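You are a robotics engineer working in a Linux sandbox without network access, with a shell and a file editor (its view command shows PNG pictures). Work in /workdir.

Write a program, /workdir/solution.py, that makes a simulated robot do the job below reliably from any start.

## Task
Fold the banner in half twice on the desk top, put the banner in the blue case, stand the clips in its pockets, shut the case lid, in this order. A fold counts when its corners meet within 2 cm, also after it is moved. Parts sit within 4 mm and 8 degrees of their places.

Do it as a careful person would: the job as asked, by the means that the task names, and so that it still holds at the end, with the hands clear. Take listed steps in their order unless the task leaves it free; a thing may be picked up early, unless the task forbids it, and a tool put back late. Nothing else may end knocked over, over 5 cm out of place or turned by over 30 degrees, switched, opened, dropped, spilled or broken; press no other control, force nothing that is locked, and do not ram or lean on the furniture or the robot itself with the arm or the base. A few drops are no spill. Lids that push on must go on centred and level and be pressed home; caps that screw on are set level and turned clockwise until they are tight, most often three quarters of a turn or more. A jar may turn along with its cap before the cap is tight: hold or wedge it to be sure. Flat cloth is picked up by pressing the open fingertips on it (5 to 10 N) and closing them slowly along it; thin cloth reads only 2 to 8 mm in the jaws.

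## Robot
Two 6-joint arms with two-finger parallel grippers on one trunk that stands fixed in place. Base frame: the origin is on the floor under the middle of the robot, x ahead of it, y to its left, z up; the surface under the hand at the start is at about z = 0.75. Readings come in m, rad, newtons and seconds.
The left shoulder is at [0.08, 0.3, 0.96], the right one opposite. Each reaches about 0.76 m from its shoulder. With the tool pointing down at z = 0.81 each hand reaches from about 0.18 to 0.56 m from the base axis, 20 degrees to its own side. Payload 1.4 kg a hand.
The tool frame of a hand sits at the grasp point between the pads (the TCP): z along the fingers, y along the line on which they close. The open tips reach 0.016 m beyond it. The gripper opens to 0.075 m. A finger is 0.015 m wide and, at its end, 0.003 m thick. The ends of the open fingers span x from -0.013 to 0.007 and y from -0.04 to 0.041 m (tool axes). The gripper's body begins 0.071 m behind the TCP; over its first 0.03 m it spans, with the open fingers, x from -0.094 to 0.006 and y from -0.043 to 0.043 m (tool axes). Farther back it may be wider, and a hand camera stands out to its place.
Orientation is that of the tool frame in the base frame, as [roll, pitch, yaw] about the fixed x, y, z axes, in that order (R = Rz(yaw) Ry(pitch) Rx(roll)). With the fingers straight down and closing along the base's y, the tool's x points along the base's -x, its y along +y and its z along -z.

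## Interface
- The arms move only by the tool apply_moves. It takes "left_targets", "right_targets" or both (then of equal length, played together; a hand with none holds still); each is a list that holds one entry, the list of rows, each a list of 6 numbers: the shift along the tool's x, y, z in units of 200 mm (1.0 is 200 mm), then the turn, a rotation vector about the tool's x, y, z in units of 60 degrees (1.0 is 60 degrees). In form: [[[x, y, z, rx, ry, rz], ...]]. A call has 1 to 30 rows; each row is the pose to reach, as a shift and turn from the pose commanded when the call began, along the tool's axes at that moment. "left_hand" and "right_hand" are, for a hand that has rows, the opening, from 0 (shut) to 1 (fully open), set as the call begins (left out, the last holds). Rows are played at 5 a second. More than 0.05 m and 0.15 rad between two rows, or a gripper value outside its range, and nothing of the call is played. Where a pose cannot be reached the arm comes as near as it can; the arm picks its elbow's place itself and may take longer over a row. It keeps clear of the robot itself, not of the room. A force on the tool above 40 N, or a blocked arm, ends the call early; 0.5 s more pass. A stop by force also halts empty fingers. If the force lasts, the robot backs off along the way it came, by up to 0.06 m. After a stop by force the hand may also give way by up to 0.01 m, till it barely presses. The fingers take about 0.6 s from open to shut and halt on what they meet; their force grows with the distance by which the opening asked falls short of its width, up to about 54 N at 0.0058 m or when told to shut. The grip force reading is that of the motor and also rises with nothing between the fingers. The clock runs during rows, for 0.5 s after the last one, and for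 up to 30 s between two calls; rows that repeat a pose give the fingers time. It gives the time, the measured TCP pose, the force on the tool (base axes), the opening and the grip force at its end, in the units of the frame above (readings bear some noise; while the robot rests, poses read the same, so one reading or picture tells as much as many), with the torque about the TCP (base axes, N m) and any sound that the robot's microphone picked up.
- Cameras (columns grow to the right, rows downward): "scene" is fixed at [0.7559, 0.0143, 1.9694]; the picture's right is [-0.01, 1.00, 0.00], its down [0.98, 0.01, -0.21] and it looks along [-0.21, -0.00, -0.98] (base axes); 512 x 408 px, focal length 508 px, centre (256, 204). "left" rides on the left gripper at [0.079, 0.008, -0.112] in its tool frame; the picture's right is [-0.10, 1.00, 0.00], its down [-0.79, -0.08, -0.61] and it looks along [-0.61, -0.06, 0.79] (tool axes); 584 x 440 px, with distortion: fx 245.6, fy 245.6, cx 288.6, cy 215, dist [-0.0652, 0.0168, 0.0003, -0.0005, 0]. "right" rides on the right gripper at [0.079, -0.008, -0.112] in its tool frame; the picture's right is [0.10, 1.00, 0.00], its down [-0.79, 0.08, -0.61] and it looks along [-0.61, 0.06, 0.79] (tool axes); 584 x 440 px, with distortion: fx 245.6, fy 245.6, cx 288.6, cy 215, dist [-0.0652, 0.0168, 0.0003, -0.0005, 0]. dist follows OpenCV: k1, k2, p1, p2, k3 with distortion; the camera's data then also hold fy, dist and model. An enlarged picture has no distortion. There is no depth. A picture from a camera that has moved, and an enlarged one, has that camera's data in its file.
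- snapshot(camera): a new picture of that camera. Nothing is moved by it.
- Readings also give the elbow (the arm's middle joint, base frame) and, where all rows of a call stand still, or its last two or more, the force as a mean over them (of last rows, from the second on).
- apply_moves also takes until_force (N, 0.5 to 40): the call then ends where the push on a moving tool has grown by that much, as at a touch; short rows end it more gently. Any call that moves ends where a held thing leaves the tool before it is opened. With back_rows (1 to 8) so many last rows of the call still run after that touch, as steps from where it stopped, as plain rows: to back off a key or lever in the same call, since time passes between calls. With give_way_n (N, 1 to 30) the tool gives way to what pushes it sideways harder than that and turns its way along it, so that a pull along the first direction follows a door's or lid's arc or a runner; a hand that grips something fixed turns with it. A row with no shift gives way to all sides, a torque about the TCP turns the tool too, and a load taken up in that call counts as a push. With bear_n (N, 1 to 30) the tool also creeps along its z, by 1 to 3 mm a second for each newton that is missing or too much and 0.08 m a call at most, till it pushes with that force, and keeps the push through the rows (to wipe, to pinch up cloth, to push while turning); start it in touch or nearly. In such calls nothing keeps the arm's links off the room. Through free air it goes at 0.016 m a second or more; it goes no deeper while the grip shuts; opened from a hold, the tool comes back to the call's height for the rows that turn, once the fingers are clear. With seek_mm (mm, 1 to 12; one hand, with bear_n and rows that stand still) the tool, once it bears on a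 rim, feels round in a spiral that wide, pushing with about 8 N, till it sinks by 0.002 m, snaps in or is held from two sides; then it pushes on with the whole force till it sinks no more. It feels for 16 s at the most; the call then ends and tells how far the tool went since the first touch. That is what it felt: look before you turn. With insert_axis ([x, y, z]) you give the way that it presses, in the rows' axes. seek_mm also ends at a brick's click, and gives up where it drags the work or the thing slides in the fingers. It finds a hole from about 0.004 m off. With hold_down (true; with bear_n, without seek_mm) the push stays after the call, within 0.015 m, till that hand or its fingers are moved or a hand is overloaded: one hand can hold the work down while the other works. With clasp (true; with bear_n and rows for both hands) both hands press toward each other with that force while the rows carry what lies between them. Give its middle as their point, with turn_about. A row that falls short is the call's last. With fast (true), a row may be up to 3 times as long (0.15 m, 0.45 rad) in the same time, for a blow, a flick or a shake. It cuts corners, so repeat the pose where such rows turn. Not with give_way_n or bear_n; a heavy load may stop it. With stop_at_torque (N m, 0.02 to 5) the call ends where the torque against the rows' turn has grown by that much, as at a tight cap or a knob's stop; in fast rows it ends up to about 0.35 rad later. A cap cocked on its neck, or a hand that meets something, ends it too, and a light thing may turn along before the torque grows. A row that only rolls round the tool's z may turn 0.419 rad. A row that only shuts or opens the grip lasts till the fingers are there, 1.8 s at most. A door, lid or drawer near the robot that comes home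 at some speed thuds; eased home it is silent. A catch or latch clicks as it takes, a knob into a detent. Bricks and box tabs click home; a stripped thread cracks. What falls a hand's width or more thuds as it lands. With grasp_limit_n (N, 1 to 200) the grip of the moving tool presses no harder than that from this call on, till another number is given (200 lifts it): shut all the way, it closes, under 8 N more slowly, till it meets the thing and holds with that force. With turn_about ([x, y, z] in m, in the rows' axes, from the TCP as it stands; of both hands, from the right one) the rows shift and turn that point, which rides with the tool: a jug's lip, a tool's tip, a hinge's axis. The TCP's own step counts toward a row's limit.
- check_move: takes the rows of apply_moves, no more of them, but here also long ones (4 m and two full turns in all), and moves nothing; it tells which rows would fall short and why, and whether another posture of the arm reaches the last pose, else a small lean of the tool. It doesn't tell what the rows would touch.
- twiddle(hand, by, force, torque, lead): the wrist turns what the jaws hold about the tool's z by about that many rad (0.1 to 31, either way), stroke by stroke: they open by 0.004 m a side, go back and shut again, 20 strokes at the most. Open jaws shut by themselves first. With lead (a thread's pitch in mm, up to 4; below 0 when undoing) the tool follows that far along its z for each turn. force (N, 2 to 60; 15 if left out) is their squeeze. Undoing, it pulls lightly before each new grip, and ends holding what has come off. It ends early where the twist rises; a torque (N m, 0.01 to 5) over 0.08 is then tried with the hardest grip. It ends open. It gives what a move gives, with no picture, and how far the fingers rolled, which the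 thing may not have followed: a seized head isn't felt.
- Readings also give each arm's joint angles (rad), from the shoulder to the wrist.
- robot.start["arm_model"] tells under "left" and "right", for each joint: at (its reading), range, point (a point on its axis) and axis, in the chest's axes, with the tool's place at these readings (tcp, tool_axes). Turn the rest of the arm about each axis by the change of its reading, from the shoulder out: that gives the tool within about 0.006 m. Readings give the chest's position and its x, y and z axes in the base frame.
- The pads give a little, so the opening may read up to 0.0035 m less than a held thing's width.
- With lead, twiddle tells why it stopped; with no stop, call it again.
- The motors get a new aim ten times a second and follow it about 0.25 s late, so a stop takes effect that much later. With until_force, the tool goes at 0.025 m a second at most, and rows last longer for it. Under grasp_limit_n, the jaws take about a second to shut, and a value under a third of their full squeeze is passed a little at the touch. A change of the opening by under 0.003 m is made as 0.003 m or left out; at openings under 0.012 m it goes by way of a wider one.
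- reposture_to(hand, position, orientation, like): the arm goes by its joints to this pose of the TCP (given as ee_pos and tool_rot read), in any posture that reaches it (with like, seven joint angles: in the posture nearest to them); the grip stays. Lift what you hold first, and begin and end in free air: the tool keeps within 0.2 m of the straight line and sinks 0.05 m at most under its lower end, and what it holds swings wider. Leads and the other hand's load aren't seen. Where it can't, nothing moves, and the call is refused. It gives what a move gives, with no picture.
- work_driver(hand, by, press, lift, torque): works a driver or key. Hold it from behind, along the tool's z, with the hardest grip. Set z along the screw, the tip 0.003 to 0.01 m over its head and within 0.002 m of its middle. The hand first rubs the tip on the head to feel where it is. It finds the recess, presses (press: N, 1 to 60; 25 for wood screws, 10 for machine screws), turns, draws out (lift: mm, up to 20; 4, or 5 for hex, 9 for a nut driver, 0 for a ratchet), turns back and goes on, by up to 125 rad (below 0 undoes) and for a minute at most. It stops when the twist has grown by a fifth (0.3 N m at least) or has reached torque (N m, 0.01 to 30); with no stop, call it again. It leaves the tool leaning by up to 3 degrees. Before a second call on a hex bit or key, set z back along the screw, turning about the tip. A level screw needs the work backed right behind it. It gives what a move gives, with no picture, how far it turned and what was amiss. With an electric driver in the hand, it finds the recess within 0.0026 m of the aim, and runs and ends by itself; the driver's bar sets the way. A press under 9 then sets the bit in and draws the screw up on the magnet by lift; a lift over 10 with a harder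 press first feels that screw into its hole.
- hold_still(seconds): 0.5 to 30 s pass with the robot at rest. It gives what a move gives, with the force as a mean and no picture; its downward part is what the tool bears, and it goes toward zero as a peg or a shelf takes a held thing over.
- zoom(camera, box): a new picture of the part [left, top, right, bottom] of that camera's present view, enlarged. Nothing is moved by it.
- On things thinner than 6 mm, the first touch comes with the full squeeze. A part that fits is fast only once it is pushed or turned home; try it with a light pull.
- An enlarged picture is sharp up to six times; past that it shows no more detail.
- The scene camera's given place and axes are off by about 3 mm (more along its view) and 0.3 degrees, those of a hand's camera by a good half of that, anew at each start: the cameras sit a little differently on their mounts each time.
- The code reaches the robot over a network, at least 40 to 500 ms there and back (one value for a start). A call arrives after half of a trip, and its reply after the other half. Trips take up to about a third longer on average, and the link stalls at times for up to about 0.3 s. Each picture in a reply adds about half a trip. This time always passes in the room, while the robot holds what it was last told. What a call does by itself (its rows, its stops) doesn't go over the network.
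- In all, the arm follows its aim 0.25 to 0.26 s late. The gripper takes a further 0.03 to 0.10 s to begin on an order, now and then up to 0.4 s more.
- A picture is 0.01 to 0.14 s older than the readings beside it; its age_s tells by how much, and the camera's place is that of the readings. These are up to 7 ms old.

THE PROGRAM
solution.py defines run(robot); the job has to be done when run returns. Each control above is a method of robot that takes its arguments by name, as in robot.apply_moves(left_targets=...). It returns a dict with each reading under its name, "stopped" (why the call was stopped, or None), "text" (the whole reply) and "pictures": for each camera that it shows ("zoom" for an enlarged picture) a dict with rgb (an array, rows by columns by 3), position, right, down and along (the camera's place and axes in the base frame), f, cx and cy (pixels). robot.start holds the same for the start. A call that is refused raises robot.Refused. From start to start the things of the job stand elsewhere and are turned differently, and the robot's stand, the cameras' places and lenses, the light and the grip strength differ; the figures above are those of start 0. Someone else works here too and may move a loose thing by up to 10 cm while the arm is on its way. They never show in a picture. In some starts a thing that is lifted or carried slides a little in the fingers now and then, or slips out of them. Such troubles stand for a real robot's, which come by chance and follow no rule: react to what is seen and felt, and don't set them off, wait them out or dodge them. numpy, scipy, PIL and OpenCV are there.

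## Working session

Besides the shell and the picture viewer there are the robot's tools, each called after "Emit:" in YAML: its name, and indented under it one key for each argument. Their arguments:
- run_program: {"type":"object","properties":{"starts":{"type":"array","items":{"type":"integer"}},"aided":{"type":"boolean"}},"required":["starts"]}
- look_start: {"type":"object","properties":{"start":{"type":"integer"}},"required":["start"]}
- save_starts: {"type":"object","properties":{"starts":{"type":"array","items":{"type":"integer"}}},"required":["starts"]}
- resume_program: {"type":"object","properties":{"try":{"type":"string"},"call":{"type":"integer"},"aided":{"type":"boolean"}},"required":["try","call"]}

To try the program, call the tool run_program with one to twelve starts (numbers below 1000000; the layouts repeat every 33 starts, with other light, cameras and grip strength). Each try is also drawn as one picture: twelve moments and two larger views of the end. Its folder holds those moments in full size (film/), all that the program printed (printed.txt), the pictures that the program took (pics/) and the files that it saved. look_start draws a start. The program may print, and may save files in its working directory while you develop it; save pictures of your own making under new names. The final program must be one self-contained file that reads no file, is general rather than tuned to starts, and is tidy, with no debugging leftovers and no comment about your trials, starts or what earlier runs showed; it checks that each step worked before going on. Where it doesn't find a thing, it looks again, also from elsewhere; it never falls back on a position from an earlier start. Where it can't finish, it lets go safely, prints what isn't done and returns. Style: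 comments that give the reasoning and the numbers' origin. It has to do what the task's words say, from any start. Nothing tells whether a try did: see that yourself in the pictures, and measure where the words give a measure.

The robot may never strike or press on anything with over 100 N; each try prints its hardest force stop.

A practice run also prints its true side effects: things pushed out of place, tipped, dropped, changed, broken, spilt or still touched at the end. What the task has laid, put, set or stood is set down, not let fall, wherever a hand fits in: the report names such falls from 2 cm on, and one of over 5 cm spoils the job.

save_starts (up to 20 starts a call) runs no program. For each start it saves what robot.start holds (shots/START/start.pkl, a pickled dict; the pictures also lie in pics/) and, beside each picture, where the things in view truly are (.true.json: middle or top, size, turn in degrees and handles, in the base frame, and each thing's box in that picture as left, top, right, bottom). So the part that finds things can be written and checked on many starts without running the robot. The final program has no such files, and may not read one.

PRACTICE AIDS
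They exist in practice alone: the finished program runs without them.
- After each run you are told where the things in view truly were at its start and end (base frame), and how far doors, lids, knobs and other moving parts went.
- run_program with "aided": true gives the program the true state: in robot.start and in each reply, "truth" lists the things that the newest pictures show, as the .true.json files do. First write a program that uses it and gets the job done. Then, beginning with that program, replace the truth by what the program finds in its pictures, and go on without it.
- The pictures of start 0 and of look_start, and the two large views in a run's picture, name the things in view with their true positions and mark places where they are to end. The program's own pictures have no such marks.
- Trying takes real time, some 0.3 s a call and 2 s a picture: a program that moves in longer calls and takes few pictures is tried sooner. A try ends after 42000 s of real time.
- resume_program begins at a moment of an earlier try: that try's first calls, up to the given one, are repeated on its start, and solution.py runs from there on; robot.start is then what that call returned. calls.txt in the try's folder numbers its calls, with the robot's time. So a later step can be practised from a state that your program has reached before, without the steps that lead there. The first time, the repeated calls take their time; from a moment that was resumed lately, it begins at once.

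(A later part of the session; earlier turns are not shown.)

```bash
cd /workdir && cat src/48_crew.py src/50_cloth.py
```

```text
# ---------------------------------------------------------------------------------------------
# Getting about
# ---------------------------------------------------------------------------------------------

TRAVEL_HEIGHT = 0.14  # of the TCP, clear of the case's walls, the clips and the crumpled banner


def raised(pose, by):
    return pose[0] + UP * by, pose[1]


class Crew:
    """Arms and eyes together: what every step of the job builds on."""

    def __init__(self, arms, eyes):
        self.arms, self.eyes = arms, eyes

    @property
    def case(self):
        return self.eyes.case

    @property
    def edge(self):
        """The desk's near edge, which the case stands a little way behind."""
        return self.eyes.first_case.place[0] - 0.175

    def route(self, hand, goal, height, pace):
        """Rows to a goal: up, round and down, drawn back toward the robot as far as the open lid requires."""
        start = self.arms.aim[hand]

        def aloft(pose, back):
            point = np.append(pose[0][:2], max(pose[0][2], DESK_Z + height))
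            if back == 0:
                return within_reach(hand, (point, pose[1]), ELBOW_BENT)
            out = point[:2] - ARM_ROOT[hand]
            point[:2] -= unit(out) * np.clip(norm(out) - 0.28, 0, back)
            return upright(hand, point, yaw_of(pose[1]))

        def leg(a, b, speed, between=blend):
            count = int(np.ceil(stride(a, b) / (ROW_TIME * min(speed, pace)) - 0.01))
            return [within_reach(hand, between(a, b, step / count)) for step in range(1, count + 1)]

        best, most = None, -np.inf
        enough = min(0.035, *(self.case.clearance(hand, pose, walls=False) - 0.003 for pose in (start, goal)))
        for back in (0, 0.06, 0.12, 0.2, 0.3):
            corners = [start, aloft(start, 0), aloft(start, back), aloft(goal, back), aloft(goal, 0), goal]
            # The arm trails its rows and so cuts corners, which matters most on the way up and down.
            rows = leg(*corners[0:2], 0.22) + leg(*corners[1:3], 0.3)
            rows += leg(*corners[2:4], 0.42, lambda a, b, share: swung(hand, a, b, share))
            rows += leg(*corners[3:5], 0.3) + leg(*corners[4:6], 0.18) + [within_reach(hand, goal)]
            room = min(self.case.clearance(hand, pose, walls=False) for pose in rows)
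            if room > most:
                best, most = rows, room
            if room >= enough:
                break
        if most < 0.015: log('TIGHT ROUTE', hand, round(most, 3), round(enough, 3))
        return best

    def travel(self, goals, gaps=None, height=TRAVEL_HEIGHT, wait=0, pace=0.5):
        rows = {hand: self.route(hand, goal, height, pace) for hand, goal in goals.items()}
        return self.arms.play(self.in_turn(rows) if len(rows) == 2 else rows, gaps, wait)

    def in_turn(self, rows):
        """Both hands' rows, with one hand setting off later if the arms would otherwise meet on the way."""
        def room(rows):
            count = max(map(len, rows.values()))
            return min(between_arms({hand: poses[min(k, len(poses) - 1)] for hand, poses in rows.items()}) for k in range(count))

        orders = [{**rows, hand: [self.arms.aim[hand]] * delay + rows[hand]} for delay in (0, 3, 6, 12, 24) for hand in HANDS]
        return max(orders, key=lambda order: round(min(room(order), ARM_ROOM + 0.01), 2))

    def park(self, hands=HANDS):
        """Draw the hands back; should that be stopped, they go one by one."""
        for group in [hands] + [[hand] for hand in 2 * tuple(hands)]:
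            away = {hand: PARKED[hand] for hand in group if stride(self.arms.aim[hand], PARKED[hand]) > 0.01}
            if away:
                self.travel(away)
        for hand in hands:
            if stride(self.arms.aim[hand], PARKED[hand]) > 0.01:
                raise Trouble(f"the {hand} arm is blocked")
            self.arms.regain(hand)

    def other_views(self):
        """Pictures of the desk from the hands, for what the scene camera doesn't show. They start and end parked."""
        for hand, ys in (("left", (0.55, 0.25)), ("right", (-0.4, -0.1))):
            for y in ys:
                self.arms.go(hand, looking_pose(hand, at([0.25, y], 0.28), at([0.48, y], 0)), speed=0.3, wait=1)
                camera = self.eyes.from_hand(hand)
                self.arms.go(hand, PARKED[hand], speed=0.3)
                yield camera

    def locate_case(self):
        """Find the case: where it was, else anywhere, else with the hands' cameras."""
        eyes = self.eyes
        if self.case and eyes.check_case(self.case):
            return
        if not (eyes.find_case(eyes.scene()) or any(map(eyes.find_case, self.other_views()))):
            raise Trouble("the open case is not to be seen")
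# ---------------------------------------------------------------------------------------------
# Handling cloth
# ---------------------------------------------------------------------------------------------

PINCH_DEPTH = 0.02  # the arm gives about 0.4 N for each millimetre, so this presses with some 8 N
LAYER = 0.002  # the height of the cloth as it lies
SWING = 0.115  # of a shake: about the longest row that the arm takes
HANG_BACK = 0.065  # the banner hangs this far before the place to which its lower edge is drawn
# Kinds of pinch: the angle from a tip's inward direction at which the fingers best close, how far off that they may be,
# and what a radian off costs. Closing along an edge raises a pleat, which runs in from that edge as a fold does.
ROUGH = (0.0, 1.4, 1.0)
SPIKE = (np.pi / 2, 1.6, 1.5)
PLEAT = (np.pi / 2, 0.25, 5.0)
MIDDLE = (np.pi / 2, 0.1, 0.0)
PLEAT_INSET = 0.016  # the fingers' middle keeps this far inside an edge along which they close
# Openings: a small pinch takes no other layer of a heap along, a larger one more surely raises a loop from flat cloth.
ON_HEAP, ON_TIP, ON_FLAT = 0.04, 0.048, 0.06


class Pinch:
    """A way for a hand to pinch the cloth at a tip of its outline.

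    One fingertip stands on the cloth, the other on the desk just outside it. The hand follows inward as they close,
    so the first stays where it is and the second pushes all layers up between them.
    Closing across a tip, the hand stays where it is.
    """

    def __init__(self, hand, tip, yaw, tilt, opening):
        self.hand, self.tip, self.yaw, self.tilt, self.opening = hand, tip, yaw, tilt, opening
        closing = across(heading(yaw))
        self.closing = closing if closing @ tip.inward >= 0 else -closing
        straight = self.closing @ tip.inward
        self.scoop = min(1.0, np.sqrt(2) * straight) if straight > 0.25 else 0.0
        aside = min(PLEAT_INSET / np.sin(tip.angle / 2), 0.024) * (tip.inward - straight * self.closing)
        # The outer finger starts 7 mm outside the edge that it pushes.
        self.inset = self.scoop * (opening / 2 - 0.007) * self.closing + aside
        self.sweep = self.scoop * opening / 2 * self.closing
        self.cost, self.shift, self.depth = 0.0, np.zeros(2), 0.0
        self.slip, self.floor = np.zeros(2), 0.0  # where the fingertips read while they press

    @property
    def anchor(self):
        """The place on the cloth that the fingertips hold."""
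        return self.tip.place + self.inset + self.sweep + self.slip

    def keep_behind(self, edge):
        """Move in so that no finger goes over the desk's edge, where it would catch. Returns by how much."""
        short = max(0.0, edge + 0.015 + abs(self.closing[0]) * self.opening / 2 - self.tip.place[0] - self.inset[0])
        self.inset = self.inset + [short, 0]
        return short

    def pose(self, rise, shift=(0, 0), shut=0.0):
        """The pose with the fingertips this far above the desk, once the fingers have shut by that share."""
        # The inner fingertip stands higher by a layer, so that the outer one stays on the desk.
        lean = self.scoop * LAYER / max(self.opening * (1 - shut), 0.02)
        axes = turn(np.append(-across(self.closing), 0) * lean) @ tool(self.yaw, self.tilt)
        return at(self.tip.place + self.inset + shift + shut * self.sweep, rise) - TIP * axes[:, 2], axes


class Grasp:
    """Both hands holding the banner: their axes in a lane along x, how far left of its middle each is, the cloth's drop."""

    def __init__(self, axes, lefts, drop):
        self.axes, self.lefts, self.drop = axes, lefts, drop

    @classmethod
    def of(cls, pinches, drop):
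        """The grasp that keeps these pinches as they are to the cloth."""
        end = Lane.behind([p.tip for p in pinches])
        return cls({p.hand: tool(p.yaw - end.slant, p.tilt) for p in pinches},
                   {p.hand: (p.anchor - end.origin) @ end.left - 0.001 * SIDE[p.hand] for p in pinches}, drop)

    @property
    def span(self):
        return self.lefts["left"] - self.lefts["right"]

    def spanning(self, span):
        return Grasp(self.axes, {hand: left + SIDE[hand] * (span - self.span) / 2 for hand, left in self.lefts.items()}, self.drop)

    def turned(self, slant, lean):
        return {hand: yawed(slant) @ turn([0, lean, 0]) @ axes for hand, axes in self.axes.items()}

    def poses(self, lane, ahead, height, lean=0.0):
        """The hands' poses at a station: this far along a lane and above the desk, the wrists leaning ahead by so much."""
        return both_at({hand: at(lane.point(ahead, left), height) for hand, left in self.lefts.items()}, self.turned(lane.slant, lean))


class ClothPlanner(Crew):
    """Chooses pinches and lanes that the arms can manage. Costs count roughly in radians of awkwardness."""

    def pinch_choices(self, hand, tip, opening, kind=None):
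        """The pinches that the arm can make at a tip, best first. A narrow tip is simply taken between the fingers."""
        best, leeway, price = kind or (ROUGH if tip.angle > np.radians(50) else SPIKE)
        out, choices = outward(hand, tip.place), []
        askews = [askew for askew in np.arange(-7, 9) * np.pi / 16 if abs(abs(askew) - best) < leeway]
        for askew, side in product(askews, (-1, 1)):
            yaw, off = out + wrap(bearing(tip.inward) + askew + side * np.pi / 2 - out), abs(askew) - best
            for tilt in (0, 0.15, 0.3, 0.45, 0.6, 0.75, -0.2, -0.4) if abs(yaw - out) < JOINT_HIGH[5] else ():
                pinch = Pinch(hand, tip, yaw, tilt, opening)
                pinch.cost = price * abs(off) + 0.2 * abs(yaw - out) + 2 * abs(tilt) + 40 * pinch.keep_behind(self.edge)
                if self.can_make(pinch):
                    choices.append(pinch)
        return sorted(choices, key=lambda pinch: pinch.cost)

    def can_make(self, pinch):
        hand, down = pinch.hand, pinch.pose(0)
        return (all(joint_room(hand, *pose) > 0.08 for pose in (pinch.pose(-0.015, shut=1), pinch.pose(0.04), down))
                and off_trunk(hand, pinch.pose(-PINCH_DEPTH)) > TRUNK_ROOM - 0.005 and self.case.clearance(hand, down) > 0.01
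                and off_desk(hand, down) > 0.008
                and min(self.case.clearance(hand, pose, walls=False) for pose in (down, pinch.pose(0.1))) > 0.03)

    def pairs(self, tips, *how):
        """The two hands' pinches at these tips that leave room between the arms, best first, one for each pair of yaws."""
        choices, yaws = [self.pinch_choices(hand, tip, *how) for hand, tip in zip(HANDS, tips)], set()
        for pair in sorted(product(*choices), key=pinching_cost)[:1500]:
            if (pair[0].yaw, pair[1].yaw) not in yaws and all(
                    between_arms({p.hand: p.pose(rise, shut=shut) for p in pair}) > ARM_ROOM for rise, shut in ((0, 1), (0.05, 0))):
                yaws.add((pair[0].yaw, pair[1].yaw))
                yield pair

    def best_pair(self, ends, *how):
        """The best pinches at any of these pairs of tips, or None."""
        return min((pair for tips in ends for pair in islice(self.pairs(tips, *how), 1)), key=pinching_cost, default=None)

    def lanes(self, widths, depth, slants, backs=(0.06,)):
        """Lanes between the case and the row of clips for a cloth with this near and far width and this depth.

        It stays behind the desk's edge by one of backs, and as far from the robot's beam, which the hands' cameras would meet.
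        """
        beside, lanes = self.case.place[1] + CASE_HALF, []
        for slant, back in product(slants, backs):
            spots = np.array([Lane([0, 0], slant).point(ahead, side * width / 2) for ahead, width in zip((0, depth), widths) for side in (1, -1)])
            for apart in np.arange(0.025, max(0.59 - np.ptp(spots[:, 1]), 0.05), 0.03):
                origin = [max(self.edge, 0.23) + back, beside + apart] - spots.min(0)
                lanes.append(Lane(origin, slant, 12 * max(0.0, 0.08 - apart) + 0.2 * abs(slant)))
        return sorted(lanes, key=lambda lane: lane.cost)

    def strain(self, grasp, lane, ahead, height, lean=0.0):
        """What a station costs: much where room is lacking, and a little where the hands have to leave the grasp's axes."""
        poses = grasp.poses(lane, ahead, height, lean)
        lacks, bent = [ARM_ROOM - between_arms(poses)], 0.0
        for hand, axes in grasp.turned(lane.slant, lean).items():
            pose = poses[hand]
            lacks += [TRUNK_ROOM - off_trunk(hand, pose), 0.012 - off_desk(hand, pose), 0.1 * (0.05 - joint_room(hand, *pose)),
                      0.03 - self.case.clearance(hand, pose, walls=False), 0.015 - self.case.clearance(hand, pose)]
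            bent += norm(turn_between(pose[1], axes))
        return 200 * np.maximum(lacks, 0).sum() + bent * (1.5 if height < 0.03 else 0.2)

    def best_lane(self, grasp, lanes, stations, onward, least=np.inf):
        """The cheapest lane, or None if none costs under least, and its cost.

        For a lane, stations gives those on the way to it, and onward the cost of the next step there.
        """
        best = None
        for lane in lanes:
            cost = lane.cost
            for station in stations(lane):
                cost += self.strain(grasp, *station) if cost < least else 0
            cost += onward(lane) if cost < least else 0
            if cost < least:
                best, least = lane, cost
        return best, least


def pinching_cost(pinches):
    return sum(pinch.cost for pinch in pinches) if pinches else 10.0


class ClothHands(ClothPlanner):
    """The moves that spreading, folding and stowing have in common."""

    def holds(self, hand, least=0.0004):
        """Shut on nothing the jaws read up to 1 mm, mostly 0; a layer adds about 0.8 mm."""
        return least < self.arms.gap(hand) < 0.025

    def look(self):
        self.park()
        views = map(self.eyes.banner, chain([None], self.other_views()))
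        view = next((view for view in views if view.found), None)
        if view is None:
            raise Trouble("the banner is not to be seen on the desk")
        dbg_view(view, self)
        return view

    def pinch(self, pinches, flat=False):
        """Make these pinches; one that comes up empty is made once more, larger. Returns whether all hold."""
        arms, open_hands = self.arms, list(pinches)
        if self.travel({p.hand: p.pose(0.04) for p in pinches}, {p.hand: p.opening for p in pinches}, 0.12, wait=1):
            return False
        for _ in range(2):
            if self._press_and_close(open_hands):
                return False
            open_hands = [p for p in open_hands if not self.holds(p.hand, 0.0011)]
            if not open_hands:
                return True
            for p in open_hands:
                vars(p).update(vars(Pinch(p.hand, p.tip, p.yaw, p.tilt, min(p.opening + 0.015, FULL_GAP))))
                p.inset = p.inset + (0 if flat else 0.012) * p.tip.inward
                p.keep_behind(self.edge)
            arms.grip({p.hand: p.opening for p in open_hands})
            arms.follow({p.hand: [p.pose(0.04)] for p in open_hands}, 0.1, wait=1)
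        return False

    def _press(self, pinches):
        """Press the fingertips down from just above. Returns why it was stopped, if it was."""
        arms = self.arms
        stopped = arms.follow({p.hand: [p.pose(0.014)] for p in pinches}, 0.1, wait=1)
        for p in pinches:
            # Going on the same way, the joints keep the same lag, so what is off here can be taken out on the way down.
            lag = p.pose(0.014)[0] - arms.pose(p.hand)[0]
            p.shift, p.depth = lag[:2], PINCH_DEPTH - min(lag[2], 0)
        return stopped or arms.follow({p.hand: [p.pose(-p.depth, p.shift)] for p in pinches}, 0.07)

    def _slide_fingers(self, pinches):
        """Shut the pressing fingers in steps. Returns why it was stopped, if it was."""
        for share in (1 / 3, 2 / 3, 1):
            stopped = self.arms.play({p.hand: [p.pose(-p.depth, p.shift, share)] for p in pinches},
                                     {p.hand: p.opening * (1 - share) for p in pinches}, grasp_limit_n=30)
            # Cloth that shifts between the fingers is reported as lost; whether it is shows in the end.
            if stopped and "left the tool" not in stopped:
                return stopped
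        return None

    def _press_and_close(self, pinches):
        arms, stopped = self.arms, self._press(pinches)
        if stopped:
            return stopped
        for p in pinches:
            off = arms.pose(p.hand)[0] - p.pose(0)[0]
            p.slip, p.floor = off[:2], off[2]
        dbg_pinch(self, pinches, 'press')
        stopped = self._slide_fingers(pinches)
        dbg_pinch(self, pinches, 'shut')
        arms.follow({p.hand: [p.pose(0.025, shut=1)] for p in pinches}, 0.12, {p.hand: 0 for p in pinches}, wait=1,
                    despite=FALSE_ALARMS + ("left the tool",))
        dbg_pinch(self, pinches, 'up')
        return stopped

    def release(self, ways, opening=0.06):
        """Open the fingers, each hand going its way meanwhile so that the pinched loop can unroll there, and lift them."""
        arms, starts = self.arms, dict(self.arms.aim)
        for share in (0.5, 1):
            # Where the closing line slopes, the hand rises by what the lower finger would sink.
            shifts = {hand: share * opening / 2 * np.append(way, abs(starts[hand][1][2, 1])) for hand, way in ways.items()}
            arms.play({hand: [within_reach(hand, (starts[hand][0] + shift, starts[hand][1]), ELBOW_BENT)] for hand, shift in shifts.items()},
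                      dict.fromkeys(ways, share * opening), despite=FALSE_ALARMS + ("left the tool",))
        arms.follow({hand: [within_reach(hand, raised(arms.aim[hand], 0.05), ELBOW_BENT)] for hand in ways}, 0.1)

    def let_go(self):
        """Set down what the hands hold, in the middle of the free desk if it hangs from them, and draw them back."""
        arms = self.arms
        holding = [hand for hand in HANDS if self.holds(hand)]
        if any(fingertips(arms.pose(hand))[2] > DESK_Z + 0.045 for hand in holding):
            self.park([hand for hand in HANDS if hand not in holding])
            lane = Lane([max(self.edge + 0.1, 0.32), self.case.place[1] + 0.38], 0.0)
            height = max(arms.aim[hand][0][2] for hand in holding) - DESK_Z
            grasp = Grasp(dict.fromkeys(HANDS, POINTING_DOWN), {hand: 0.11 * SIDE[hand] for hand in HANDS}, height)
            path = [grasp.poses(lane, 0.12 * (1 - share), share * height + 0.015) for share in (0.8, 0.4, 0)]
            arms.follow({hand: [poses[hand] for poses in path] for hand in holding}, 0.2)
        shut = [hand for hand in HANDS if arms.gap(hand) < 0.025 and stride(arms.aim[hand], PARKED[hand]) > 0.01]
        if shut:
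            arms.grip(dict.fromkeys(shut, 0.04))
        self.park()

    def carry(self, stations, speed=0.2, **options):
        """Both hands through a list of pairs of poses. Returns whether both still hold."""
        stopped = self.arms.follow({hand: [station[hand] for station in stations] for hand in HANDS}, speed, **options)
        return not stopped and all(map(self.holds, HANDS))

    def span(self):
        return norm(fingertips(self.arms.pose("left")) - fingertips(self.arms.pose("right")))

    def hands_lane(self):
        """The lane that starts midway between the hands, square to the line through them."""
        left, right = (fingertips(self.arms.aim[hand])[:2] for hand in HANDS)
        return Lane((left + right) / 2, wrap(bearing(left - right) - np.pi / 2))

    def hang(self, grasp, lane, ahead, height, speed=0.25):
        """Lift what both hands hold off the desk to a station, turning the pair as they go. Returns whether they hold."""
        starts = [fingertips(self.arms.aim[hand]) for hand in HANDS]
        middle, slant = (starts[0] + starts[1]) / 2, self.hands_lane().slant
        goal = at(lane.point(ahead, np.mean(list(grasp.lefts.values()))), height)
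        spans = [norm((starts[0] - starts[1])[:2]), grasp.span]
        before = {hand: yawed(-slant) @ self.arms.aim[hand][1] for hand in HANDS}
        stations = []
        for share in np.linspace(0, 1, 7)[1:]:
            # The pair turns before it is high, where the forearms would be in each other's way.
            turned = min(1.0, 1.5 * share)
            way = Lane((middle + (goal - middle) * share)[:2], slant + (lane.slant - slant) * turned)
            axes = {hand: turn(turn_between(before[hand], grasp.axes[hand]) * turned) @ before[hand] for hand in HANDS}
            lefts = {hand: SIDE[hand] * np.interp(share, [0, 1], spans) / 2 for hand in HANDS}
            stations.append(Grasp(axes, lefts, 0).poses(way, 0, middle[2] - DESK_Z + (goal[2] - middle[2]) * share**0.8))
        return self.carry(stations, speed)

    def shake(self, swings):
        """Rows to and fro are near the second sway of the hanging cloth: it whips, and layers that cling fall open."""
        rows = {hand: [within_reach(hand, (self.arms.aim[hand][0] + swing * share, self.arms.aim[hand][1]))
                       for share in (1, 0) * 5] for hand, swing in swings.items()}
        return not self.arms.play(rows, wait=8) and all(map(self.holds, swings))

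    def shake_out(self, lane):
        return self.shake({hand: np.append(SWING * lane.ahead - 0.005 * SIDE[hand] * lane.left, -0.02) for hand in HANDS})
```

```bash
cd /workdir && cat src/55_spread.py; cat dev/mock.py; cat dev/dbg.py
```

```text
# ---------------------------------------------------------------------------------------------
# Spreading the banner out
# ---------------------------------------------------------------------------------------------

DIAGONAL = np.hypot(LONG, SHORT)
GRIP_INSET = 0.02  # a pinched corner is held about this far in
DROPS = {LONG: SHORT - GRIP_INSET, DIAGONAL: LONG * SHORT / DIAGONAL}
APEX_ASIDE = (LONG**2 - SHORT**2) / (2 * DIAGONAL)  # of the free corners from the diagonal's middle
PLEAT_HEIGHT = 0.022  # of the cloth that stands between the fingers
HEM = 0.042  # a pleat this far behind a corner leaves the corner itself free
PATIENCE = 1800  # seconds after which the banner is given up; spreading and folding it once take about 400
BEAM_X = 0.163  # the front of the beam that carries the arms


def length_held(span):
    """Which of the banner's lengths is taken to lie between hands that have it taut this far apart."""
    return DIAGONAL if span > LONG - 0.01 else LONG


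class Spreader(ClothHands):
    """Opens the heap out: by a corner, then by the diagonal, then by a long side.

    Each time the banner is hung and laid down again, the part that hung lowest trails behind, smooth and easy to take.
    """

    def __init__(self, arms, eyes):
        super().__init__(arms, eyes)
        self.tried = []

    def take_any(self, view):
        """Pinch the tip that is most like a corner. Returns the hand that holds it, or None."""
        def unlikeness(tip):
            return tip.angle - 5 * norm(tip.place - view.middle)

        tips = sorted(view.tips, key=unlikeness)[:4] + [view.tip_toward([-1, side]) for side in (-1, 0, 1)]
        choices = [choice for tip, hand in product(tips, HANDS) for choice in self.pinch_choices(hand, tip, ON_HEAP)[:1]]
        # A tip that has been tried in vain gives way to another.
        pinch = min(choices, default=None, key=lambda choice: unlikeness(choice.tip) + 0.3 * choice.cost + 0.3 * (choice.hand == "right")
                    + sum(norm(choice.tip.place - place) < 0.03 for place in self.tried))
        if pinch is None:
            raise Trouble("the banner is out of reach")
        self.tried.append(pinch.tip.place)
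        return pinch.hand if self.pinch([pinch]) else None

    def take_trailing(self, hand, expected, most_unlike):
        """Pinch the corner that trails about there, while the other hand keeps its hold. Returns whether that worked."""
        other = self.arms.aim[OTHER[hand]]

        def unlikeness(tip):
            return 10 * norm(tip.place - expected.place) + abs(wrap(bearing(tip.inward) - bearing(expected.inward))) + max(tip.angle - 1.7, 0)

        def tip_in(view):
            dbg_view(view, self)
            tips = view.tips + [view.tip_toward(-expected.inward)] if view.found else []
            return min((tip for tip in tips if view.seen[tip.index] and unlikeness(tip) < most_unlike), key=unlikeness, default=None)

        self.park([hand])
        tip = tip_in(self.eyes.banner())
        if tip is None:
            # The arm that holds may hide it from the scene camera.
            above = at(np.maximum(expected.place - [0.03, 0], [0.29, -1]), 0.2)
            hovers = [upright(hand, above, outward(hand, above) + twist) for twist in (0, 0.4, -0.4, 0.8, -0.8)]
            hover = max(hovers, key=lambda pose: round(min(between_arms({hand: pose, OTHER[hand]: other}), 2 * ARM_ROOM), 2))
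            if not self.travel({hand: hover}, {hand: FULL_GAP}, 0.12, wait=2):
                tip = tip_in(self.eyes.banner_near(hand, expected.place, LAYER, 0.22))
        if tip is None:
            return False
        log('trailing', hand[0], 'exp', mm(expected.place), 'off', mm(tip.place - expected.place), 'from holder', mm(norm(tip.place - other[0][:2])), round(unlikeness(tip), 1))
        choices = [choice for choice in self.pinch_choices(hand, tip, ON_TIP)[:40] if all(
            between_arms({hand: choice.pose(rise), OTHER[hand]: other}) > ARM_ROOM for rise in (0, 0.1))]
        return bool(choices) and self.pinch(choices[:1])

    def take_tail(self, holder):
        """Hung by any point, the banner's lowest point is a corner: lay that down sideways for the other hand to take."""
        arms, way = self.arms, np.array([0.0, SIDE[holder]])
        # Clear of the case, and where one hand can hold it high and the other reach it.
        beside = self.case.place[1]
        y = max(beside + 0.19, -0.13) if holder == "left" else np.clip(beside + 0.4, 0.03, 0.22)
        place = np.array([max(self.edge + 0.12, 0.36), y])

        def station(point, height, lean=0.0):
            # Leaning the way it goes, the hand leaves room over the tail.
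            axes = turn(np.append(across(way), 0) * lean) @ tool(outward(holder, point))
            return fingertips_at(holder, at(point, height), axes)

        midway = (fingertips(arms.aim[holder])[:2] + place + 0.1 * way) / 2
        if arms.go(holder, station(midway, 0.3), station(place, 0.53), speed=0.3, wait=2):
            return False
        if not self.shake({holder: np.append(SWING * way, -0.03)}):
            return False
        dbg_hung(self, 'single', holder)
        path = [station(place + along * way, height, lean) for along, height, lean in ((0.1, 0.42, 0), (0.26, 0.28, 0.3), (0.38, 0.2, 0.6))]
        if arms.go(holder, *path, speed=0.3) or not self.holds(holder):
            return False
        return self.take_trailing(OTHER[holder], Tip.square(place + 0.04 * way, way), 3.2)

    @property
    def overhang(self):
        """How far before the desk's edge the banner is let down."""
        return min((self.edge - BEAM_X) * 0.6, 0.05)

    def hanging_lane(self):
        """Where the banner can hang and be shaken clear of the case and of the robot."""
        return Lane([max(self.edge + 0.07, 0.31), max(self.case.place[1] + 0.39, 0.0)], 0.0)

    def stretch(self, grasp):
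        """Lift the banner with both hands and draw it taut. Returns the grasp as it is then, or None."""
        lane, height = self.hanging_lane(), grasp.drop + 0.06
        if not self.hang(grasp, lane, -HANG_BACK, height):
            return None
        # The arms are soft: where the hands no longer follow, the cloth is taut.
        while grasp.span < DIAGONAL and grasp.span - self.span() < 0.022:
            grasp = grasp.spanning(grasp.span + 0.025)
            if not self.carry([grasp.poses(lane, -HANG_BACK, height)], 0.1):
                return None
        log('taut', mm(self.span() - 0.008)); dbg_hung(self, 'taut')
        return grasp.spanning(self.span() - 0.008)

    def stretch_corners(self, span):
        """The same for hands that hold a corner each and start this far apart."""
        aim = self.arms.aim
        slant = bearing(aim["left"][0] - aim["right"][0]) - np.pi / 2
        # Hands that point nearly along their arms take least room; a twisted grip does no harm at this stage.
        axes = {hand: tool(np.clip(wrap(yaw_of(aim[hand][1]) - slant) + 0.4 * SIDE[hand], -0.7, 0.7) - 0.4 * SIDE[hand]) for hand in HANDS}
        grasp = self.stretch(Grasp(axes, {hand: SIDE[hand] * span / 2 for hand in HANDS}, DROPS[LONG]))
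        return grasp and Grasp(axes, grasp.lefts, DROPS[length_held(grasp.span)])

    def leave_to(self, holder):
        """The other hand lets go of the hanging banner."""
        self.arms.grip({OTHER[holder]: 0.05})
        self.park([OTHER[holder]])

    def take_diagonal(self, holder):
        """Each hand in turn takes the lowest corner, till the two hold opposite ones. Returns the grasp, or None."""
        # Good holds on the diagonal measured 0.46 to 0.49 m; in the end a worse one will do.
        for least in (0.45, 0.44, 0.41, 0.0):
            grasp = self.take_tail(holder) and self.stretch_corners(0.33)
            if not grasp or grasp.span > least:
                return grasp
            holder = OTHER[holder]
            self.leave_to(holder)

    @lru_cache(None)
    def ease_when_flat(self, x, y, ahead):
        """What it costs to take the banner this far behind its near edge, which is laid to (x, y) or comes to lie a little beyond."""
        lanes = Lane([x, y], 0.0), Lane([x + 0.02, y + 0.01], 0.07)
        return np.mean([pinching_cost(self.best_pair([lane.sides(ahead, LONG)], ON_FLAT, PLEAT)) for lane in lanes])

    def plan_lay(self, grasp, next_pinches):
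        """The best lane in which to lay the banner down, away from the robot, to be pinched next at these depths."""
        widths = (LONG, LONG) if length_held(grasp.span) == LONG else (0, grasp.span)
        lane, cost = self.best_lane(grasp, self.lanes(widths, grasp.drop, [0.0], (0.035, 0.06, 0.085)), lambda lane: [(lane, grasp.drop, 0.012)],
                                    lambda lane: sum(self.ease_when_flat(*lane.origin, ahead) for ahead in next_pinches))
        log('lane', mm(lane.origin), round(lane.slant, 2), 'cost', round(cost, 1))
        return lane

    def lay(self, grasp, next_pinches):
        """Shake the banner and lay it down. Returns the lane, or None.

        Its lower edge goes down between the robot and the desk and is drawn up over the desk's edge,
        which opens corners that are bent under.
        """
        lane, drop = self.plan_lay(grasp, next_pinches), grasp.drop
        aloft = Lane([self.hanging_lane().origin[0], lane.origin[1]], 0.0)
        if not (self.carry([grasp.poses(aloft, -HANG_BACK, drop + 0.07)]) and self.shake_out(aloft)):
            return None
        dbg_hung(self, 'shaken')
        brink = self.edge - lane.origin[0]
        gap = brink - self.overhang
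        stations = [(gap, drop - 0.08), (brink + 0.05, drop - 0.11), (0.6 * drop, 0.07), (drop - 0.035, 0.03), (drop, 0.012)]
        laid = (self.carry([grasp.poses(lane, gap, drop + 0.04)], 0.12, wait=5)
                and self.carry([grasp.poses(lane, *station) for station in stations], [0.12, 0.12, 0.15, 0.12, 0.08]))
        return lane if laid else None

    def upper_corner(self, lane):
        """For the banner laid down by its diagonal: the hand on whose side the upper layer's free corner lies, and about where.

        Only one face is printed, with a stripe along each short side, so just one of the two layers shows a stripe:
        the upper one if the middle, where they overlap, shows print too.
        """
        view = self.eyes.banner()
        if view.found:
            lane = Lane(lane.point(lane.local(view.line - lane.origin)[:, 0].min()), lane.slant)
        striped = max(HANDS, key=lambda hand: view.printed(lane, (0, 0.1), sorted([0.02 * SIDE[hand], 0.25 * SIDE[hand]])))
        # The middle's share of print measured over 0.16 on the front and under 0.02 on the back.
        hand = striped if view.printed(lane, (0.13, 0.3), (-0.08, 0.08)) > 0.07 else OTHER[striped]
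        dbg_view(view, self); log('upper', hand, 'striped', striped, round(view.printed(lane, (0.13, 0.3), (-0.08, 0.08)), 2))
        return hand, Tip.square(lane.point(0.015, SIDE[hand] * APEX_ASIDE), lane.ahead)

    def open_out(self, view):
        """Take the heap up and lay it down by a long side. A hand that took the lower layer's corner would twist it."""
        holder = self.take_any(view)
        grasp = holder and self.take_diagonal(holder)
        for _ in range(3):
            by_side = grasp and length_held(grasp.span) == LONG
            lane = grasp and self.lay(grasp, [HEM] if by_side else [])
            if not lane:
                break
            if by_side:
                self.release(dict.fromkeys(HANDS, 0.6 * lane.ahead), 0.05)
                break
            taker, corner = self.upper_corner(lane)
            self.release({taker: 0.6 * lane.ahead}, 0.05)
            grasp = self.take_trailing(taker, corner, 2.4) and self.stretch_corners(0.27)
            if grasp and grasp.span < SHORT + 0.01:
                self.leave_to(OTHER[taker])
                grasp = self.take_diagonal(OTHER[taker])
        self.let_go()

    def turn_over(self, pinches):
        """Lay the banner down anew by a pleat behind each near corner, so that its far edge trails and is drawn flat.

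        A pinched corner stays creased; these are only turned up in a hem, which falls open when it next hangs.
        """
        grasp = self.pinch(pinches, flat=True) and self.stretch(Grasp.of(pinches, SHORT - HEM - PLEAT_HEIGHT))
        lane = grasp and self.lay(grasp, [HEM, SHORT / 2])
        if lane:
            self.release(dict.fromkeys(HANDS, lane.ahead), 0.04)
        self.let_go()
        return bool(lane)

    def measure(self, slant=0.0):
        """The banner as a sheet, from a picture that it fills."""
        line = self.look().line
        low, high = line.min(0) - 0.03, line.max(0) + 0.03
        return Sheet(BannerView(self.eyes.desk(low, high), low, high), slant)

    @staticmethod
    def is_open(sheet):
        """Whether the banner lies in one layer but for its edges, with a long side toward the robot."""
        return (sheet.view.area > 0.55 * LONG * SHORT and -0.06 < sheet.width - LONG < 0.02
                and all(55 < np.degrees(corner.angle) < 130 for corner in sheet.near))

    @staticmethod
    def is_smooth(sheet, most_lack):
        """Whether its near edge has its whole length and two whole corners."""
        return sheet.width > LONG - 0.012 and all(corner.lack < most_lack and 80 < np.degrees(corner.angle) < 103 for corner in sheet.near)

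    def spread(self, make_room):
        """Returns the sheet once both long edges in turn have lain smooth toward the robot."""
        turns, smooth, self.tried = 0, False, []
        while self.arms.state["time"] < PATIENCE:
            make_room()
            sheet = self.measure(); dbg_sheet(self, sheet)
            # Blur takes up to 5 mm off a whole corner; one that is turned in lacks 11 mm or more.
            was_smooth, smooth = smooth, self.is_open(sheet) and self.is_smooth(sheet, 0.007 + 0.001 * turns)
            if smooth and was_smooth and sheet.depths.min() > SHORT - HEM - 0.03:
                return sheet
            pinches = turns < 6 and self.is_open(sheet) and self.best_pair([sheet.on_sides(HEM)], ON_FLAT, PLEAT)
            log('ROUND', 'turn' if pinches else 'diagonal', smooth)
            if pinches:
                turns, smooth = turns + 1, self.turn_over(pinches) and smooth
            else:
                turns, smooth = 0, False
                self.open_out(self.look())
        raise Trouble("the banner would not lie or fold neatly")
"""kinematic mock: python3 dev/mock.py START  (runs solution.py)"""
import sys,os,pickle,json,time
os.environ["OMP_NUM_THREADS"]=os.environ["OPENBLAS_NUM_THREADS"]="1"
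os.makedirs('/tmp/mock',exist_ok=True)
exec(open('/workdir/solution.py').read())
np.set_printoptions(precision=3,suppress=True,linewidth=200)
class Mock:
    class Refused(Exception): pass
    def __init__(s,n,clipsonly=False):
        s.start=pickle.load(open(f'/workdir/shots/{n}/start.pkl','rb'))
        T=json.load(open(f'/workdir/shots/{n}/pics/000_scene.true.json'))['things']; s.start['truth']=T
< truncated lines 268-392 >
... _A[0]=a
    for h in hands:
        p,R=a.pose(h)
        log(tag,h[0],p.round(3),'err',np.round((p-a.aim[h][0])*1000).astype(int),np.round(np.degrees(turn_between(a.aim[h][1],R))).astype(int),'F',a.state[h+'_force'],'gap',a.gap(h),(a.state['stopped'] or '')[:90])
def mm(v): return str(np.round(np.asarray(v)*1000).astype(int).tolist()).replace(' ','')
def corners(r):
    t=thing(r,'banner')
    return np.array(t[0]['own_corners']) if t else None
def ban(r,tag=''):
    t=thing(r,'banner')
    if t:
        C=np.array(t[0]['own_corners'])
        log('  ban',tag,mm(C-[0,0,.75]),t[0].get('lies_open'),mm(t[0]['top_z']-.75),mm([norm(C[i]-C[(i+1)%4]) for i in range(4)])); return C
def hung(s,tag,hand='left'):
    s.eyes.robot.snapshot(camera='scene'); C=corners(s.eyes.robot.last)
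    if C is not None and tag in('single','taut'): log('  ',tag,[mm(np.linalg.norm(C-fingertips(s.arms.pose(h)),axis=1)/10) for h in ([hand] if tag=='single' else HANDS)])
    elif C is not None: log('  ',tag,mm((C-s.arms.pose(hand)[0])/10),mm([norm(C[i]-C[(i+1)%4]) for i in range(4)]))
def proj0(c,p):
    d=np.array(p)-c['position']; z=d@c['along']
    return np.array([c['cx']+c['f']*(d@c['right'])/z,c['cy']+c['f']*(d@c['down'])/z])
def zoom_at(robot,c,p,half):
    u=proj0(c,p); r=half*c['f']/((np.array(p)-c['position'])@c['along'])
    box=[max(0,int(u[0]-r)),max(0,int(u[1]-r)),min(512,int(u[0]+r)),min(408,int(u[1]+r))]
    return robot.zoom(camera='scene',box=box)
def lean(hand,p,yaw=None,tmin=0.0,room=0.2):
    o=outward(hand,p)
    for t in np.arange(tmin,1.5,0.05):
        R=tool(o if yaw is None else yaw,t,o)
        if joint_room(hand,np.array(p),R)>room: return np.array(p),R
    log('unreachable',hand,p); return np.array(p),tool(o if yaw is None else yaw,0.6,o)
import re as _re
CAP=[400]
class TimeUp(BaseException): pass
class Spy:
    "keeps the truth of the last picture"
    def __init__(s,r): s.r=r; s.start=r.start; s.last=r.start; s.Refused=r.Refused; s.n=0; s.t=0; s.ex=''
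    def __getattr__(s,k):
        f=getattr(s.r,k)
        def g(*a,**kw):
            out=f(*a,**kw); s.n+=1
            s.t=out.get('time',getattr(s,'t',0))
            if out.get('pictures'): s.last=out
            if out.get('stopped'): log('STOP',out['stopped'].split(';')[0].replace('stopped in ','').replace('the force on the tool passed its limit at','FORCE')[:70],*([] if 'left the tool' in out['stopped'] else [(out[h+'_ee_pos'],out[h+'_force'],np.round(out[h+'_joint angles'],2).tolist(),len(kw.get(h+'_targets',[[]])[0]),np.round(kw.get(h+'_targets',[[[0]]])[0][-1],2).tolist()) for h in HANDS if h+' hand' in out['stopped']]))
            if k not in('snapshot','zoom'):
                ex=[l for l in out.get('text','').splitlines() if l.strip() and not _re.match(r'(time|left_|right_|chest|stopped)',l) and 'stopped in row' not in l and 'joints allow' not in l and 'stops so far' not in l]
                if ex and ' '.join(ex)!=getattr(s,'ex',''): s.ex=' '.join(ex); log('TEXT',s.n,s.ex[:330])
            if s.t>CAP[0]: raise TimeUp()
            return out
        return g
def run(robot):
    import traceback
    try: main(Spy(robot))
    except TimeUp: log('TIME UP')
    except Exception: log(traceback.format_exc()[-900:])
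_N=[0]
def save_view(v,label=''):
    im=np.ascontiguousarray(v.camera.sample(v.camera.rgb,v.chart.points)[...,::-1])
    px=lambda p:tuple(int(round(x)) for x in ((p-v.chart.low)/v.chart.cell)[::-1])
    if v.found:
        for p in v.line[::3]: cv2.circle(im,px(p),0,(0,255,0),-1)
        for t in v.tips:
            col=(0,255,255)
            for e in t.edges: cv2.line(im,px(t.place),px(t.place+e*0.02),col,1)
            cv2.putText(im,f'{np.degrees(t.angle):.0f}',px(t.place-0.016*t.inward),0,0.6,col,2)
    cv2.putText(im,label+f' A={v.area:.3f}',(3,im.shape[0]-8),0,0.7,(255,255,255),2)
    _N[0]+=1; cv2.imwrite(f'view{_N[0]:02d}.jpg',im)
CK={}
def checkpoint(tag,a,e,extra=None):
    A={k:v for k,v in vars(a).items() if k!='robot'}; A['state']={k:v for k,v in a.state.items() if k not in('pictures','truth')}
    E={k:v for k,v in vars(e).items() if k not in('robot','arms','overview','case','first_case')}
    ov=dict(vars(e.overview)); ov['rgb']=e.overview.rgb.shape
    _pickle.dump(dict(n=a.robot.n,A=A,E=E,ov=ov,case=vars(e.case),first=vars(e.first_case),extra=extra,t=a.robot.t),open(f'ck_{tag}.pkl','wb'))
    log('checkpoint',tag,a.robot.n)
def restore(robot):
    import base64
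    cks=[_pickle.loads(base64.b64decode(v)) for v in CK.values()]
    c=min(cks,key=lambda c:abs(c['t']-robot.start['time'])); log('restored',c['n'],c['t'],robot.start['time'])
    def mk(cls,d): o=cls.__new__(cls); vars(o).update(d); return o
    a=mk(Arms,c['A']); a.robot=robot; e=mk(Eyes,c['E']); e.robot,e.arms=robot,a
    e.overview=mk(Camera,c['ov']); e.overview.rgb=np.zeros(c['ov']['rgb'],np.uint8); e.case=mk(Case,c['case']); e.first_case=mk(Case,c['first'])
    robot.n=c['n']; _A[0]=a; robot.extra=c['extra']
    return a,e
def begin(robot):
    if CK and robot.start.get('time',1)>0: return restore(robot)
    a=Arms(robot); _A[0]=a; e=Eyes(robot,a)
    a.follow({k:[(a.aim[k][0]+[0,0,0.04],a.aim[k][1]),PARKED[k]] for k in HANDS},speed=0.4)
    Crew(a,e).locate_case(); calibrate(e); checkpoint('cal',a,e)
    return a,e
def start_no():
    import os,re
    return os.getcwd()
def which(robot):
    "layout number from the truth"
    b=thing(robot.start,'banner')[0]['own_corners'][0]
    return min(LAYOUTS,key=lambda k:norm(np.array(LAYOUTS[k])-b))
def tclips(robot): log('  true',[(t['centre'],t['yaw'],t['tilt']) for t in robot.last.get('truth',[]) if 'clip' in t['name'] or t['name']=='blue case'])
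LAYOUTS={0: [0.41, 0.13, 0.774], 1: [0.371, 0.095, 0.752], 2: [0.264, 0.204, 0.766], 3: [0.355, 0.111, 0.76], 4: [0.384, 0.037, 0.776], 5: [0.43, -0.028, 0.779], 6: [0.461, 0.215, 0.751], 7: [0.455, 0.172, 0.764], 8: [0.339, 0.218, 0.768], 9: [0.455, 0.103, 0.768], 10: [0.451, 0.269, 0.766], 11: [0.374, 0.198, 0.764], 12: [0.416, 0.285, 0.763], 13: [0.463, 0.358, 0.768], 14: [0.434, 0.213, 0.751], 15: [0.409, 0.361, 0.765], 16: [0.43, -0.039, 0.76], 17: [0.359, 0.042, 0.765], 18: [0.434, 0.183, 0.754], 19: [0.412, 0.157, 0.77], 20: [0.351, 0.272, 0.754], 21: [0.394, 0.184, 0.766], 22: [0.449, 0.252, 0.764], 23: [0.359, 0.181, 0.765], 24: [0.354, 0.311, 0.776], 25: [0.341, 0.253, 0.765], 26: [0.44, 0.336, 0.768], 27: [0.438, 0.376, 0.759], 28: [0.355, 0.179, 0.762], 29: [0.404, -0.034, 0.76], 30: [0.4, 0.203, 0.773], 31: [0.424, 0.162, 0.751], 32: [0.388, 0.235, 0.758]}
def dbg_view(v,s): save_view(v); ban(s.eyes.robot.last)
def dbg_hung(s,*a): hung(s,*a)
_V={}
def dbg_near(v,hand): _V[hand]=v
def dbg_corner(ex,c,hand):
    v=_V[hand]
    log('  corner',hand[0],'exp',mm(ex.place),'got',c and (mm(c.place-ex.place),mm(c.missing)))
    im=np.ascontiguousarray(v.camera.sample(v.camera.rgb,v.chart.points)[...,::-1])
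    px=lambda p:tuple(int(round(x)) for x in ((p-v.chart.low)/v.chart.cell)[::-1])
    if v.found:
        for p in v.line[v.seen][::3]: cv2.circle(im,px(p),0,(0,255,0),-1)
    cv2.circle(im,px(ex.place),2,(255,255,0),-1)
    if c: cv2.circle(im,px(c.place),2,(0,0,255),-1)
    _N[0]+=1; cv2.imwrite(f'corner{_N[0]:02d}.jpg',im)
def dbg_pinch(s,ps,tag):
    a=s.arms
    for p in ps:
        q,R=a.pose(p.hand); t=fingertips((q,R))-fingertips(p.pose(0))
        p.note=(getattr(p,'note','') if tag!='press' else '')+f" {tag} {1000*t[:2]@p.closing:.0f},{1000*t[:2]@across(p.closing):.0f},{1000*t[2]:.0f}"
        if tag=='up': log('pinch',p.hand[0],mm(p.tip.place),f'ang {np.degrees(p.tip.angle):.0f} yaw {np.degrees(p.yaw):.0f} tilt {p.tilt:.1f} askew {np.degrees(np.arccos(min(1,p.closing@p.tip.inward))):.0f}',p.note,'gap',a.gap(p.hand))
        if tag=='up': s.eyes.robot.snapshot(camera=p.hand)
def inlane(C,lane): return mm([[*lane.local(c[:2]-lane.origin),c[2]-.75] for c in C])
def dbg_release(s,tag,lane,places):
    a=s.arms
    if tag in('down','open','pinched'):
        for h in HANDS:
            if stride(a.aim[h],PARKED[h])>.01: s.eyes.robot.snapshot(camera=h)
    C=corners(s.eyes.robot.last)
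    if tag=='down': log('  tips',[(inlane([fingertips(a.pose(h))],lane),places and mm(lane.local(fingertips(a.pose(h))[:2]-places[h])),round(np.degrees(yaw_of(a.pose(h)[1])-lane.slant)),round(float(np.arccos(-a.pose(h)[1][2,2])),2)) for h in HANDS])
    if C is not None: log('  ',tag,inlane(C,lane))
def truth_now(s):
    s.eyes.robot.snapshot(camera='scene'); return corners(s.eyes.robot.last)
def dbg_halves(s,tag,lane):
    C=truth_now(s)
    if C is None: return
    m=(fingertips(s.arms.pose('left'))+fingertips(s.arms.pose('right')))/2
    log('  ',tag,mm([[*lane.local((c-m)[:2]),(c-m)[2]] for c in C]),'span',mm(s.span()))
def dbg_single(s,hand,lane):
    C=truth_now(s); s.eyes.robot.snapshot(camera=hand)
    if C is None: return
    m=fingertips(s.arms.pose(hand)); log('   hung1',mm([[*lane.local((c-m)[:2]),(c-m)[2]] for c in C]),'gap',s.arms.gap(hand))
def dbg_fold(s,n,lane):
    C=corners(s.eyes.robot.last)
    if C is None: return True
    if n==1:
        i=np.argsort(C[:,:2]@lane.left); e=[]
        for k in (i[2:],i[:2]):
            k=k[np.argsort(C[k,2])]; e.append(C[k[1]]-C[k[0]])
        worst=max(map(norm,e)); log('FOLD1 true',mm(worst),'top-bottom l,r',[mm([*lane.local(x[:2]),x[2]]) for x in e],inlane(C,lane))
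    else:
        worst=max(norm(p-q) for p in C for q in C); log('FOLD%d true'%n,mm(worst),inlane(C,lane))
    checkpoint(f'fold{n}',s.arms,s.eyes,(lane.origin,lane.slant))
    s.worst=worst
    if n<3:
        save_view(lane.view,f"{s.arms.state['time']:.0f} F{n} {1000*worst:.0f}")
        for k in ([0,1] if n==1 else [int(lane.near[1].place[0]<lane.near[0].place[0])]): shot2(s.eyes,lane.near[k],f'{s.arms.state["time"]:.0f} F{n} {1000*worst:.0f}')
    return worst<(.06 if n==1 else .09)
def dbg_pocket(s,pocket):
    T=s.eyes.robot.last.get('truth',[]); c=[t for t in T if t['name']=='blue case']
    cl=[t for t in T if 'clip' in t['name']]
    if cl:
        q=s.arms.pose('right')[0]; t=min(cl,key=lambda t:norm(np.array(t['centre'])-q))
        o=np.array(c[0]['centre'][:2]) if c else s.case.place
        log('    true',mm(np.array(t['centre'])-[o[0]+POCKET_X,o[1]+pocket,.769]),t['yaw'],t['tilt'],c and (c[0]['centre'][:2],c[0]['yaw']),'F',s.arms.state['right_force'])
def dbg_steps(s,pocket,steps):
    if not getattr(s,'stepwise',False): yield steps; return
    for part in (steps[:2],steps[2:3],steps[3:4],steps[4:]):
        yield part
        if part[-1] is not steps[-1]: s.eyes.robot.snapshot(camera='right'); dbg_pocket(s,pocket)
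def dbg_lid(s,tag,shift):
    s.eyes.robot.snapshot(camera='right'); a=s.arms
    log('lid',tag,'shift',mm(shift),'err',mm(a.pose('right')[0]-a.aim['right'][0]),'gap',a.gap('right'),a.state['right_force'],[(t['name'],t.get('now'),t.get('centre')) for t in s.eyes.robot.last.get('truth',[]) if t['name'] in('case lid','blue case')])
def dbg_seated(s,pocket):
    cam=s.eyes.from_hand('right'); case=s.eyes.case_from('right',cam); dbg_pocket(s,pocket)
    if case: seated_in(cam,*case,pocket)
_K=[0]
def shot(e,hand,p,r,tag):
    "zoomed picture round p with the true corners drawn in"
    robot=e.robot
    if hand=='scene':
        cam=e.scene(box_corners(np.array(p)-[r,r,0],np.array(p)+[r,r,0.01]))
    else:
        a=e.arms; c0=e.from_hand(hand); u=np.clip(c0.pixels(np.array(p)),r,[584-r,440-r])
        cam=Camera(robot.zoom(camera=hand,box=[int(u[0]-r),int(u[1]-r),int(u[0]+r),int(u[1]+r)])['pictures']['zoom'])
        (ra,rx),(pt,ax)=a.reading(hand),a.pose(hand)
        cam=cam.moved(np.append(pt-ra,turn_between(rx,ax)),ra); cam=cam.moved((e.mount_error[hand].reshape(2,3)@ax.T).ravel(),pt)
    im=np.clip(cam.rgb[...,::-1]*1.4,0,255).astype(np.uint8).copy(); C=ban(robot.last,tag)
    for c in ([] if C is None else C):
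        u,v=(tuple(int(x) for x in np.clip(cam.pixels(q),-999,1999)) for q in (c,at(c,0))); cv2.circle(im,u,3,(0,0,255),-1); cv2.line(im,u,v,(0,255,0),1)
    cv2.putText(im,tag,(3,22),0,.7,(0,255,255),2); _K[0]+=1; cv2.imwrite(f'shot{_K[0]:02d}.jpg',im); return C
def shot2(e,t,tag):
    global log
    keep,log=log,lambda *x:None
    try: shot(e,'scene',at(t.place+0.025*t.inward,0),0.06,tag)
    finally: log=keep
def dbg_view(v,s): save_view(v,f"{s.arms.state['time']:.0f}")
def dbg_sheet(s,sheet):
    C=corners(s.eyes.robot.last)
    if C is None or sheet.view.area<.06: return
    i=np.argsort(C[:,:2]@sheet.ahead); out=[]
    for k in (i[:2],i[2:]):
        for j in k[np.argsort(-C[k,:2]@sheet.left)]: out.append(f'{j}:'+mm([*sheet.local(C[j,:2]-sheet.origin),C[j,2]-.75]))
    log('  TRUE',' '.join(out))
def dbg_enough(s,sheet,turns): return turns>=getattr(s,'enough',9) and s.is_open(sheet)
def dbg_keel(s,tag,strip):
    o=strip.point(0.1); cam=s.eyes.scene(box_corners(at(o,0)-[.17,.25,0],at(o,0)+[.17,.25,.01])); C=corners(s.eyes.robot.last)
    _K[0]+=1; im=np.clip(cam.rgb[...,::-1]*1.3,0,255).astype(np.uint8).copy(); cv2.putText(im,tag,(3,22),0,.7,(0,255,255),2); cv2.imwrite(f'shot{_K[0]:02d}.jpg',im)
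    if C is not None: log('  keel',tag,inlane(C,strip),[s.arms.gap(h) for h in HANDS])
def dbg_hover(s,hand):
    s.eyes.robot.snapshot(camera=hand)

def dbg_fold(s,n,lane,*size):
    if not lane: log('FOLD%d not laid'%n); return
    C=corners(s.eyes.robot.last); worst=-.001; neat=size and lane.is_neat(*size)
    if C is not None and n==1:
        i=np.argsort(C[:,:2]@lane.left); e=[]
        for k in (i[2:],i[:2]):
            k=k[np.argsort(C[k,2])]; e.append(C[k[1]]-C[k[0]])
        worst=max(map(norm,e)); log('FOLD1 true',mm(worst),neat,'top-bottom l,r',[mm([*lane.local(x[:2]),x[2]]) for x in e],inlane(C,lane))
    elif C is not None:
        worst=max(norm(p-q) for p in C for q in C); log('FOLD%d true'%n,mm(worst),neat,inlane(C,lane))
    checkpoint(f'fold{n}_{s.arms.robot.n}',s.arms,s.eyes,(lane.origin,lane.slant))
    if n<3: save_view(lane.view,f"{s.arms.state['time']:.0f} F{n} {1000*worst:.0f}")

def dbg_print(p): return [round(float(p.view.printed(p,(a,a+.04),(-.06,.06))),2) for a in (0,.04,.08,.12,.16)]
_ai=Arms.__init__
def _ai2(s,r): _A[0]=None; _ai(s,r); _A[0]=s
Arms.__init__=_ai2
_f1=Folder.fold_once
def _f2(s,k): checkpoint(f'flat_{s.arms.robot.n}',s.arms,s.eyes); return _f1(s,k)
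Folder.fold_once=_f2
_sc=ClipHands.stand_clips
def _sc2(s): checkpoint('stowed',s.arms,s.eyes); _sc(s); checkpoint('clips',s.arms,s.eyes)
ClipHands.stand_clips=_sc2


def dbg_slide(s,ps):
    for p in ps:
        if p.scoop and len(ps)==1 and p.tip.angle>3:
            t=fingertips(s.arms.pose(p.hand))-fingertips(p.pose(0)); p.note+=f" {1000*(t[:2]@p.closing+s.arms.gap(p.hand)/2-p.opening/2):.0f}"
def dbg_spread(s,tag,lane):
    C=corners(s.eyes.robot.last)
    if C is not None: log('  ',tag,mm(max(norm(p-q) for p in C for q in C)),inlane(C,lane))

_tr=Folder.take_ridge
def _tr2(s,k):
    r=_tr(s,k); dbg_keel(s,k.hand,k.ridge); return r
Folder.take_ridge=_tr2
```

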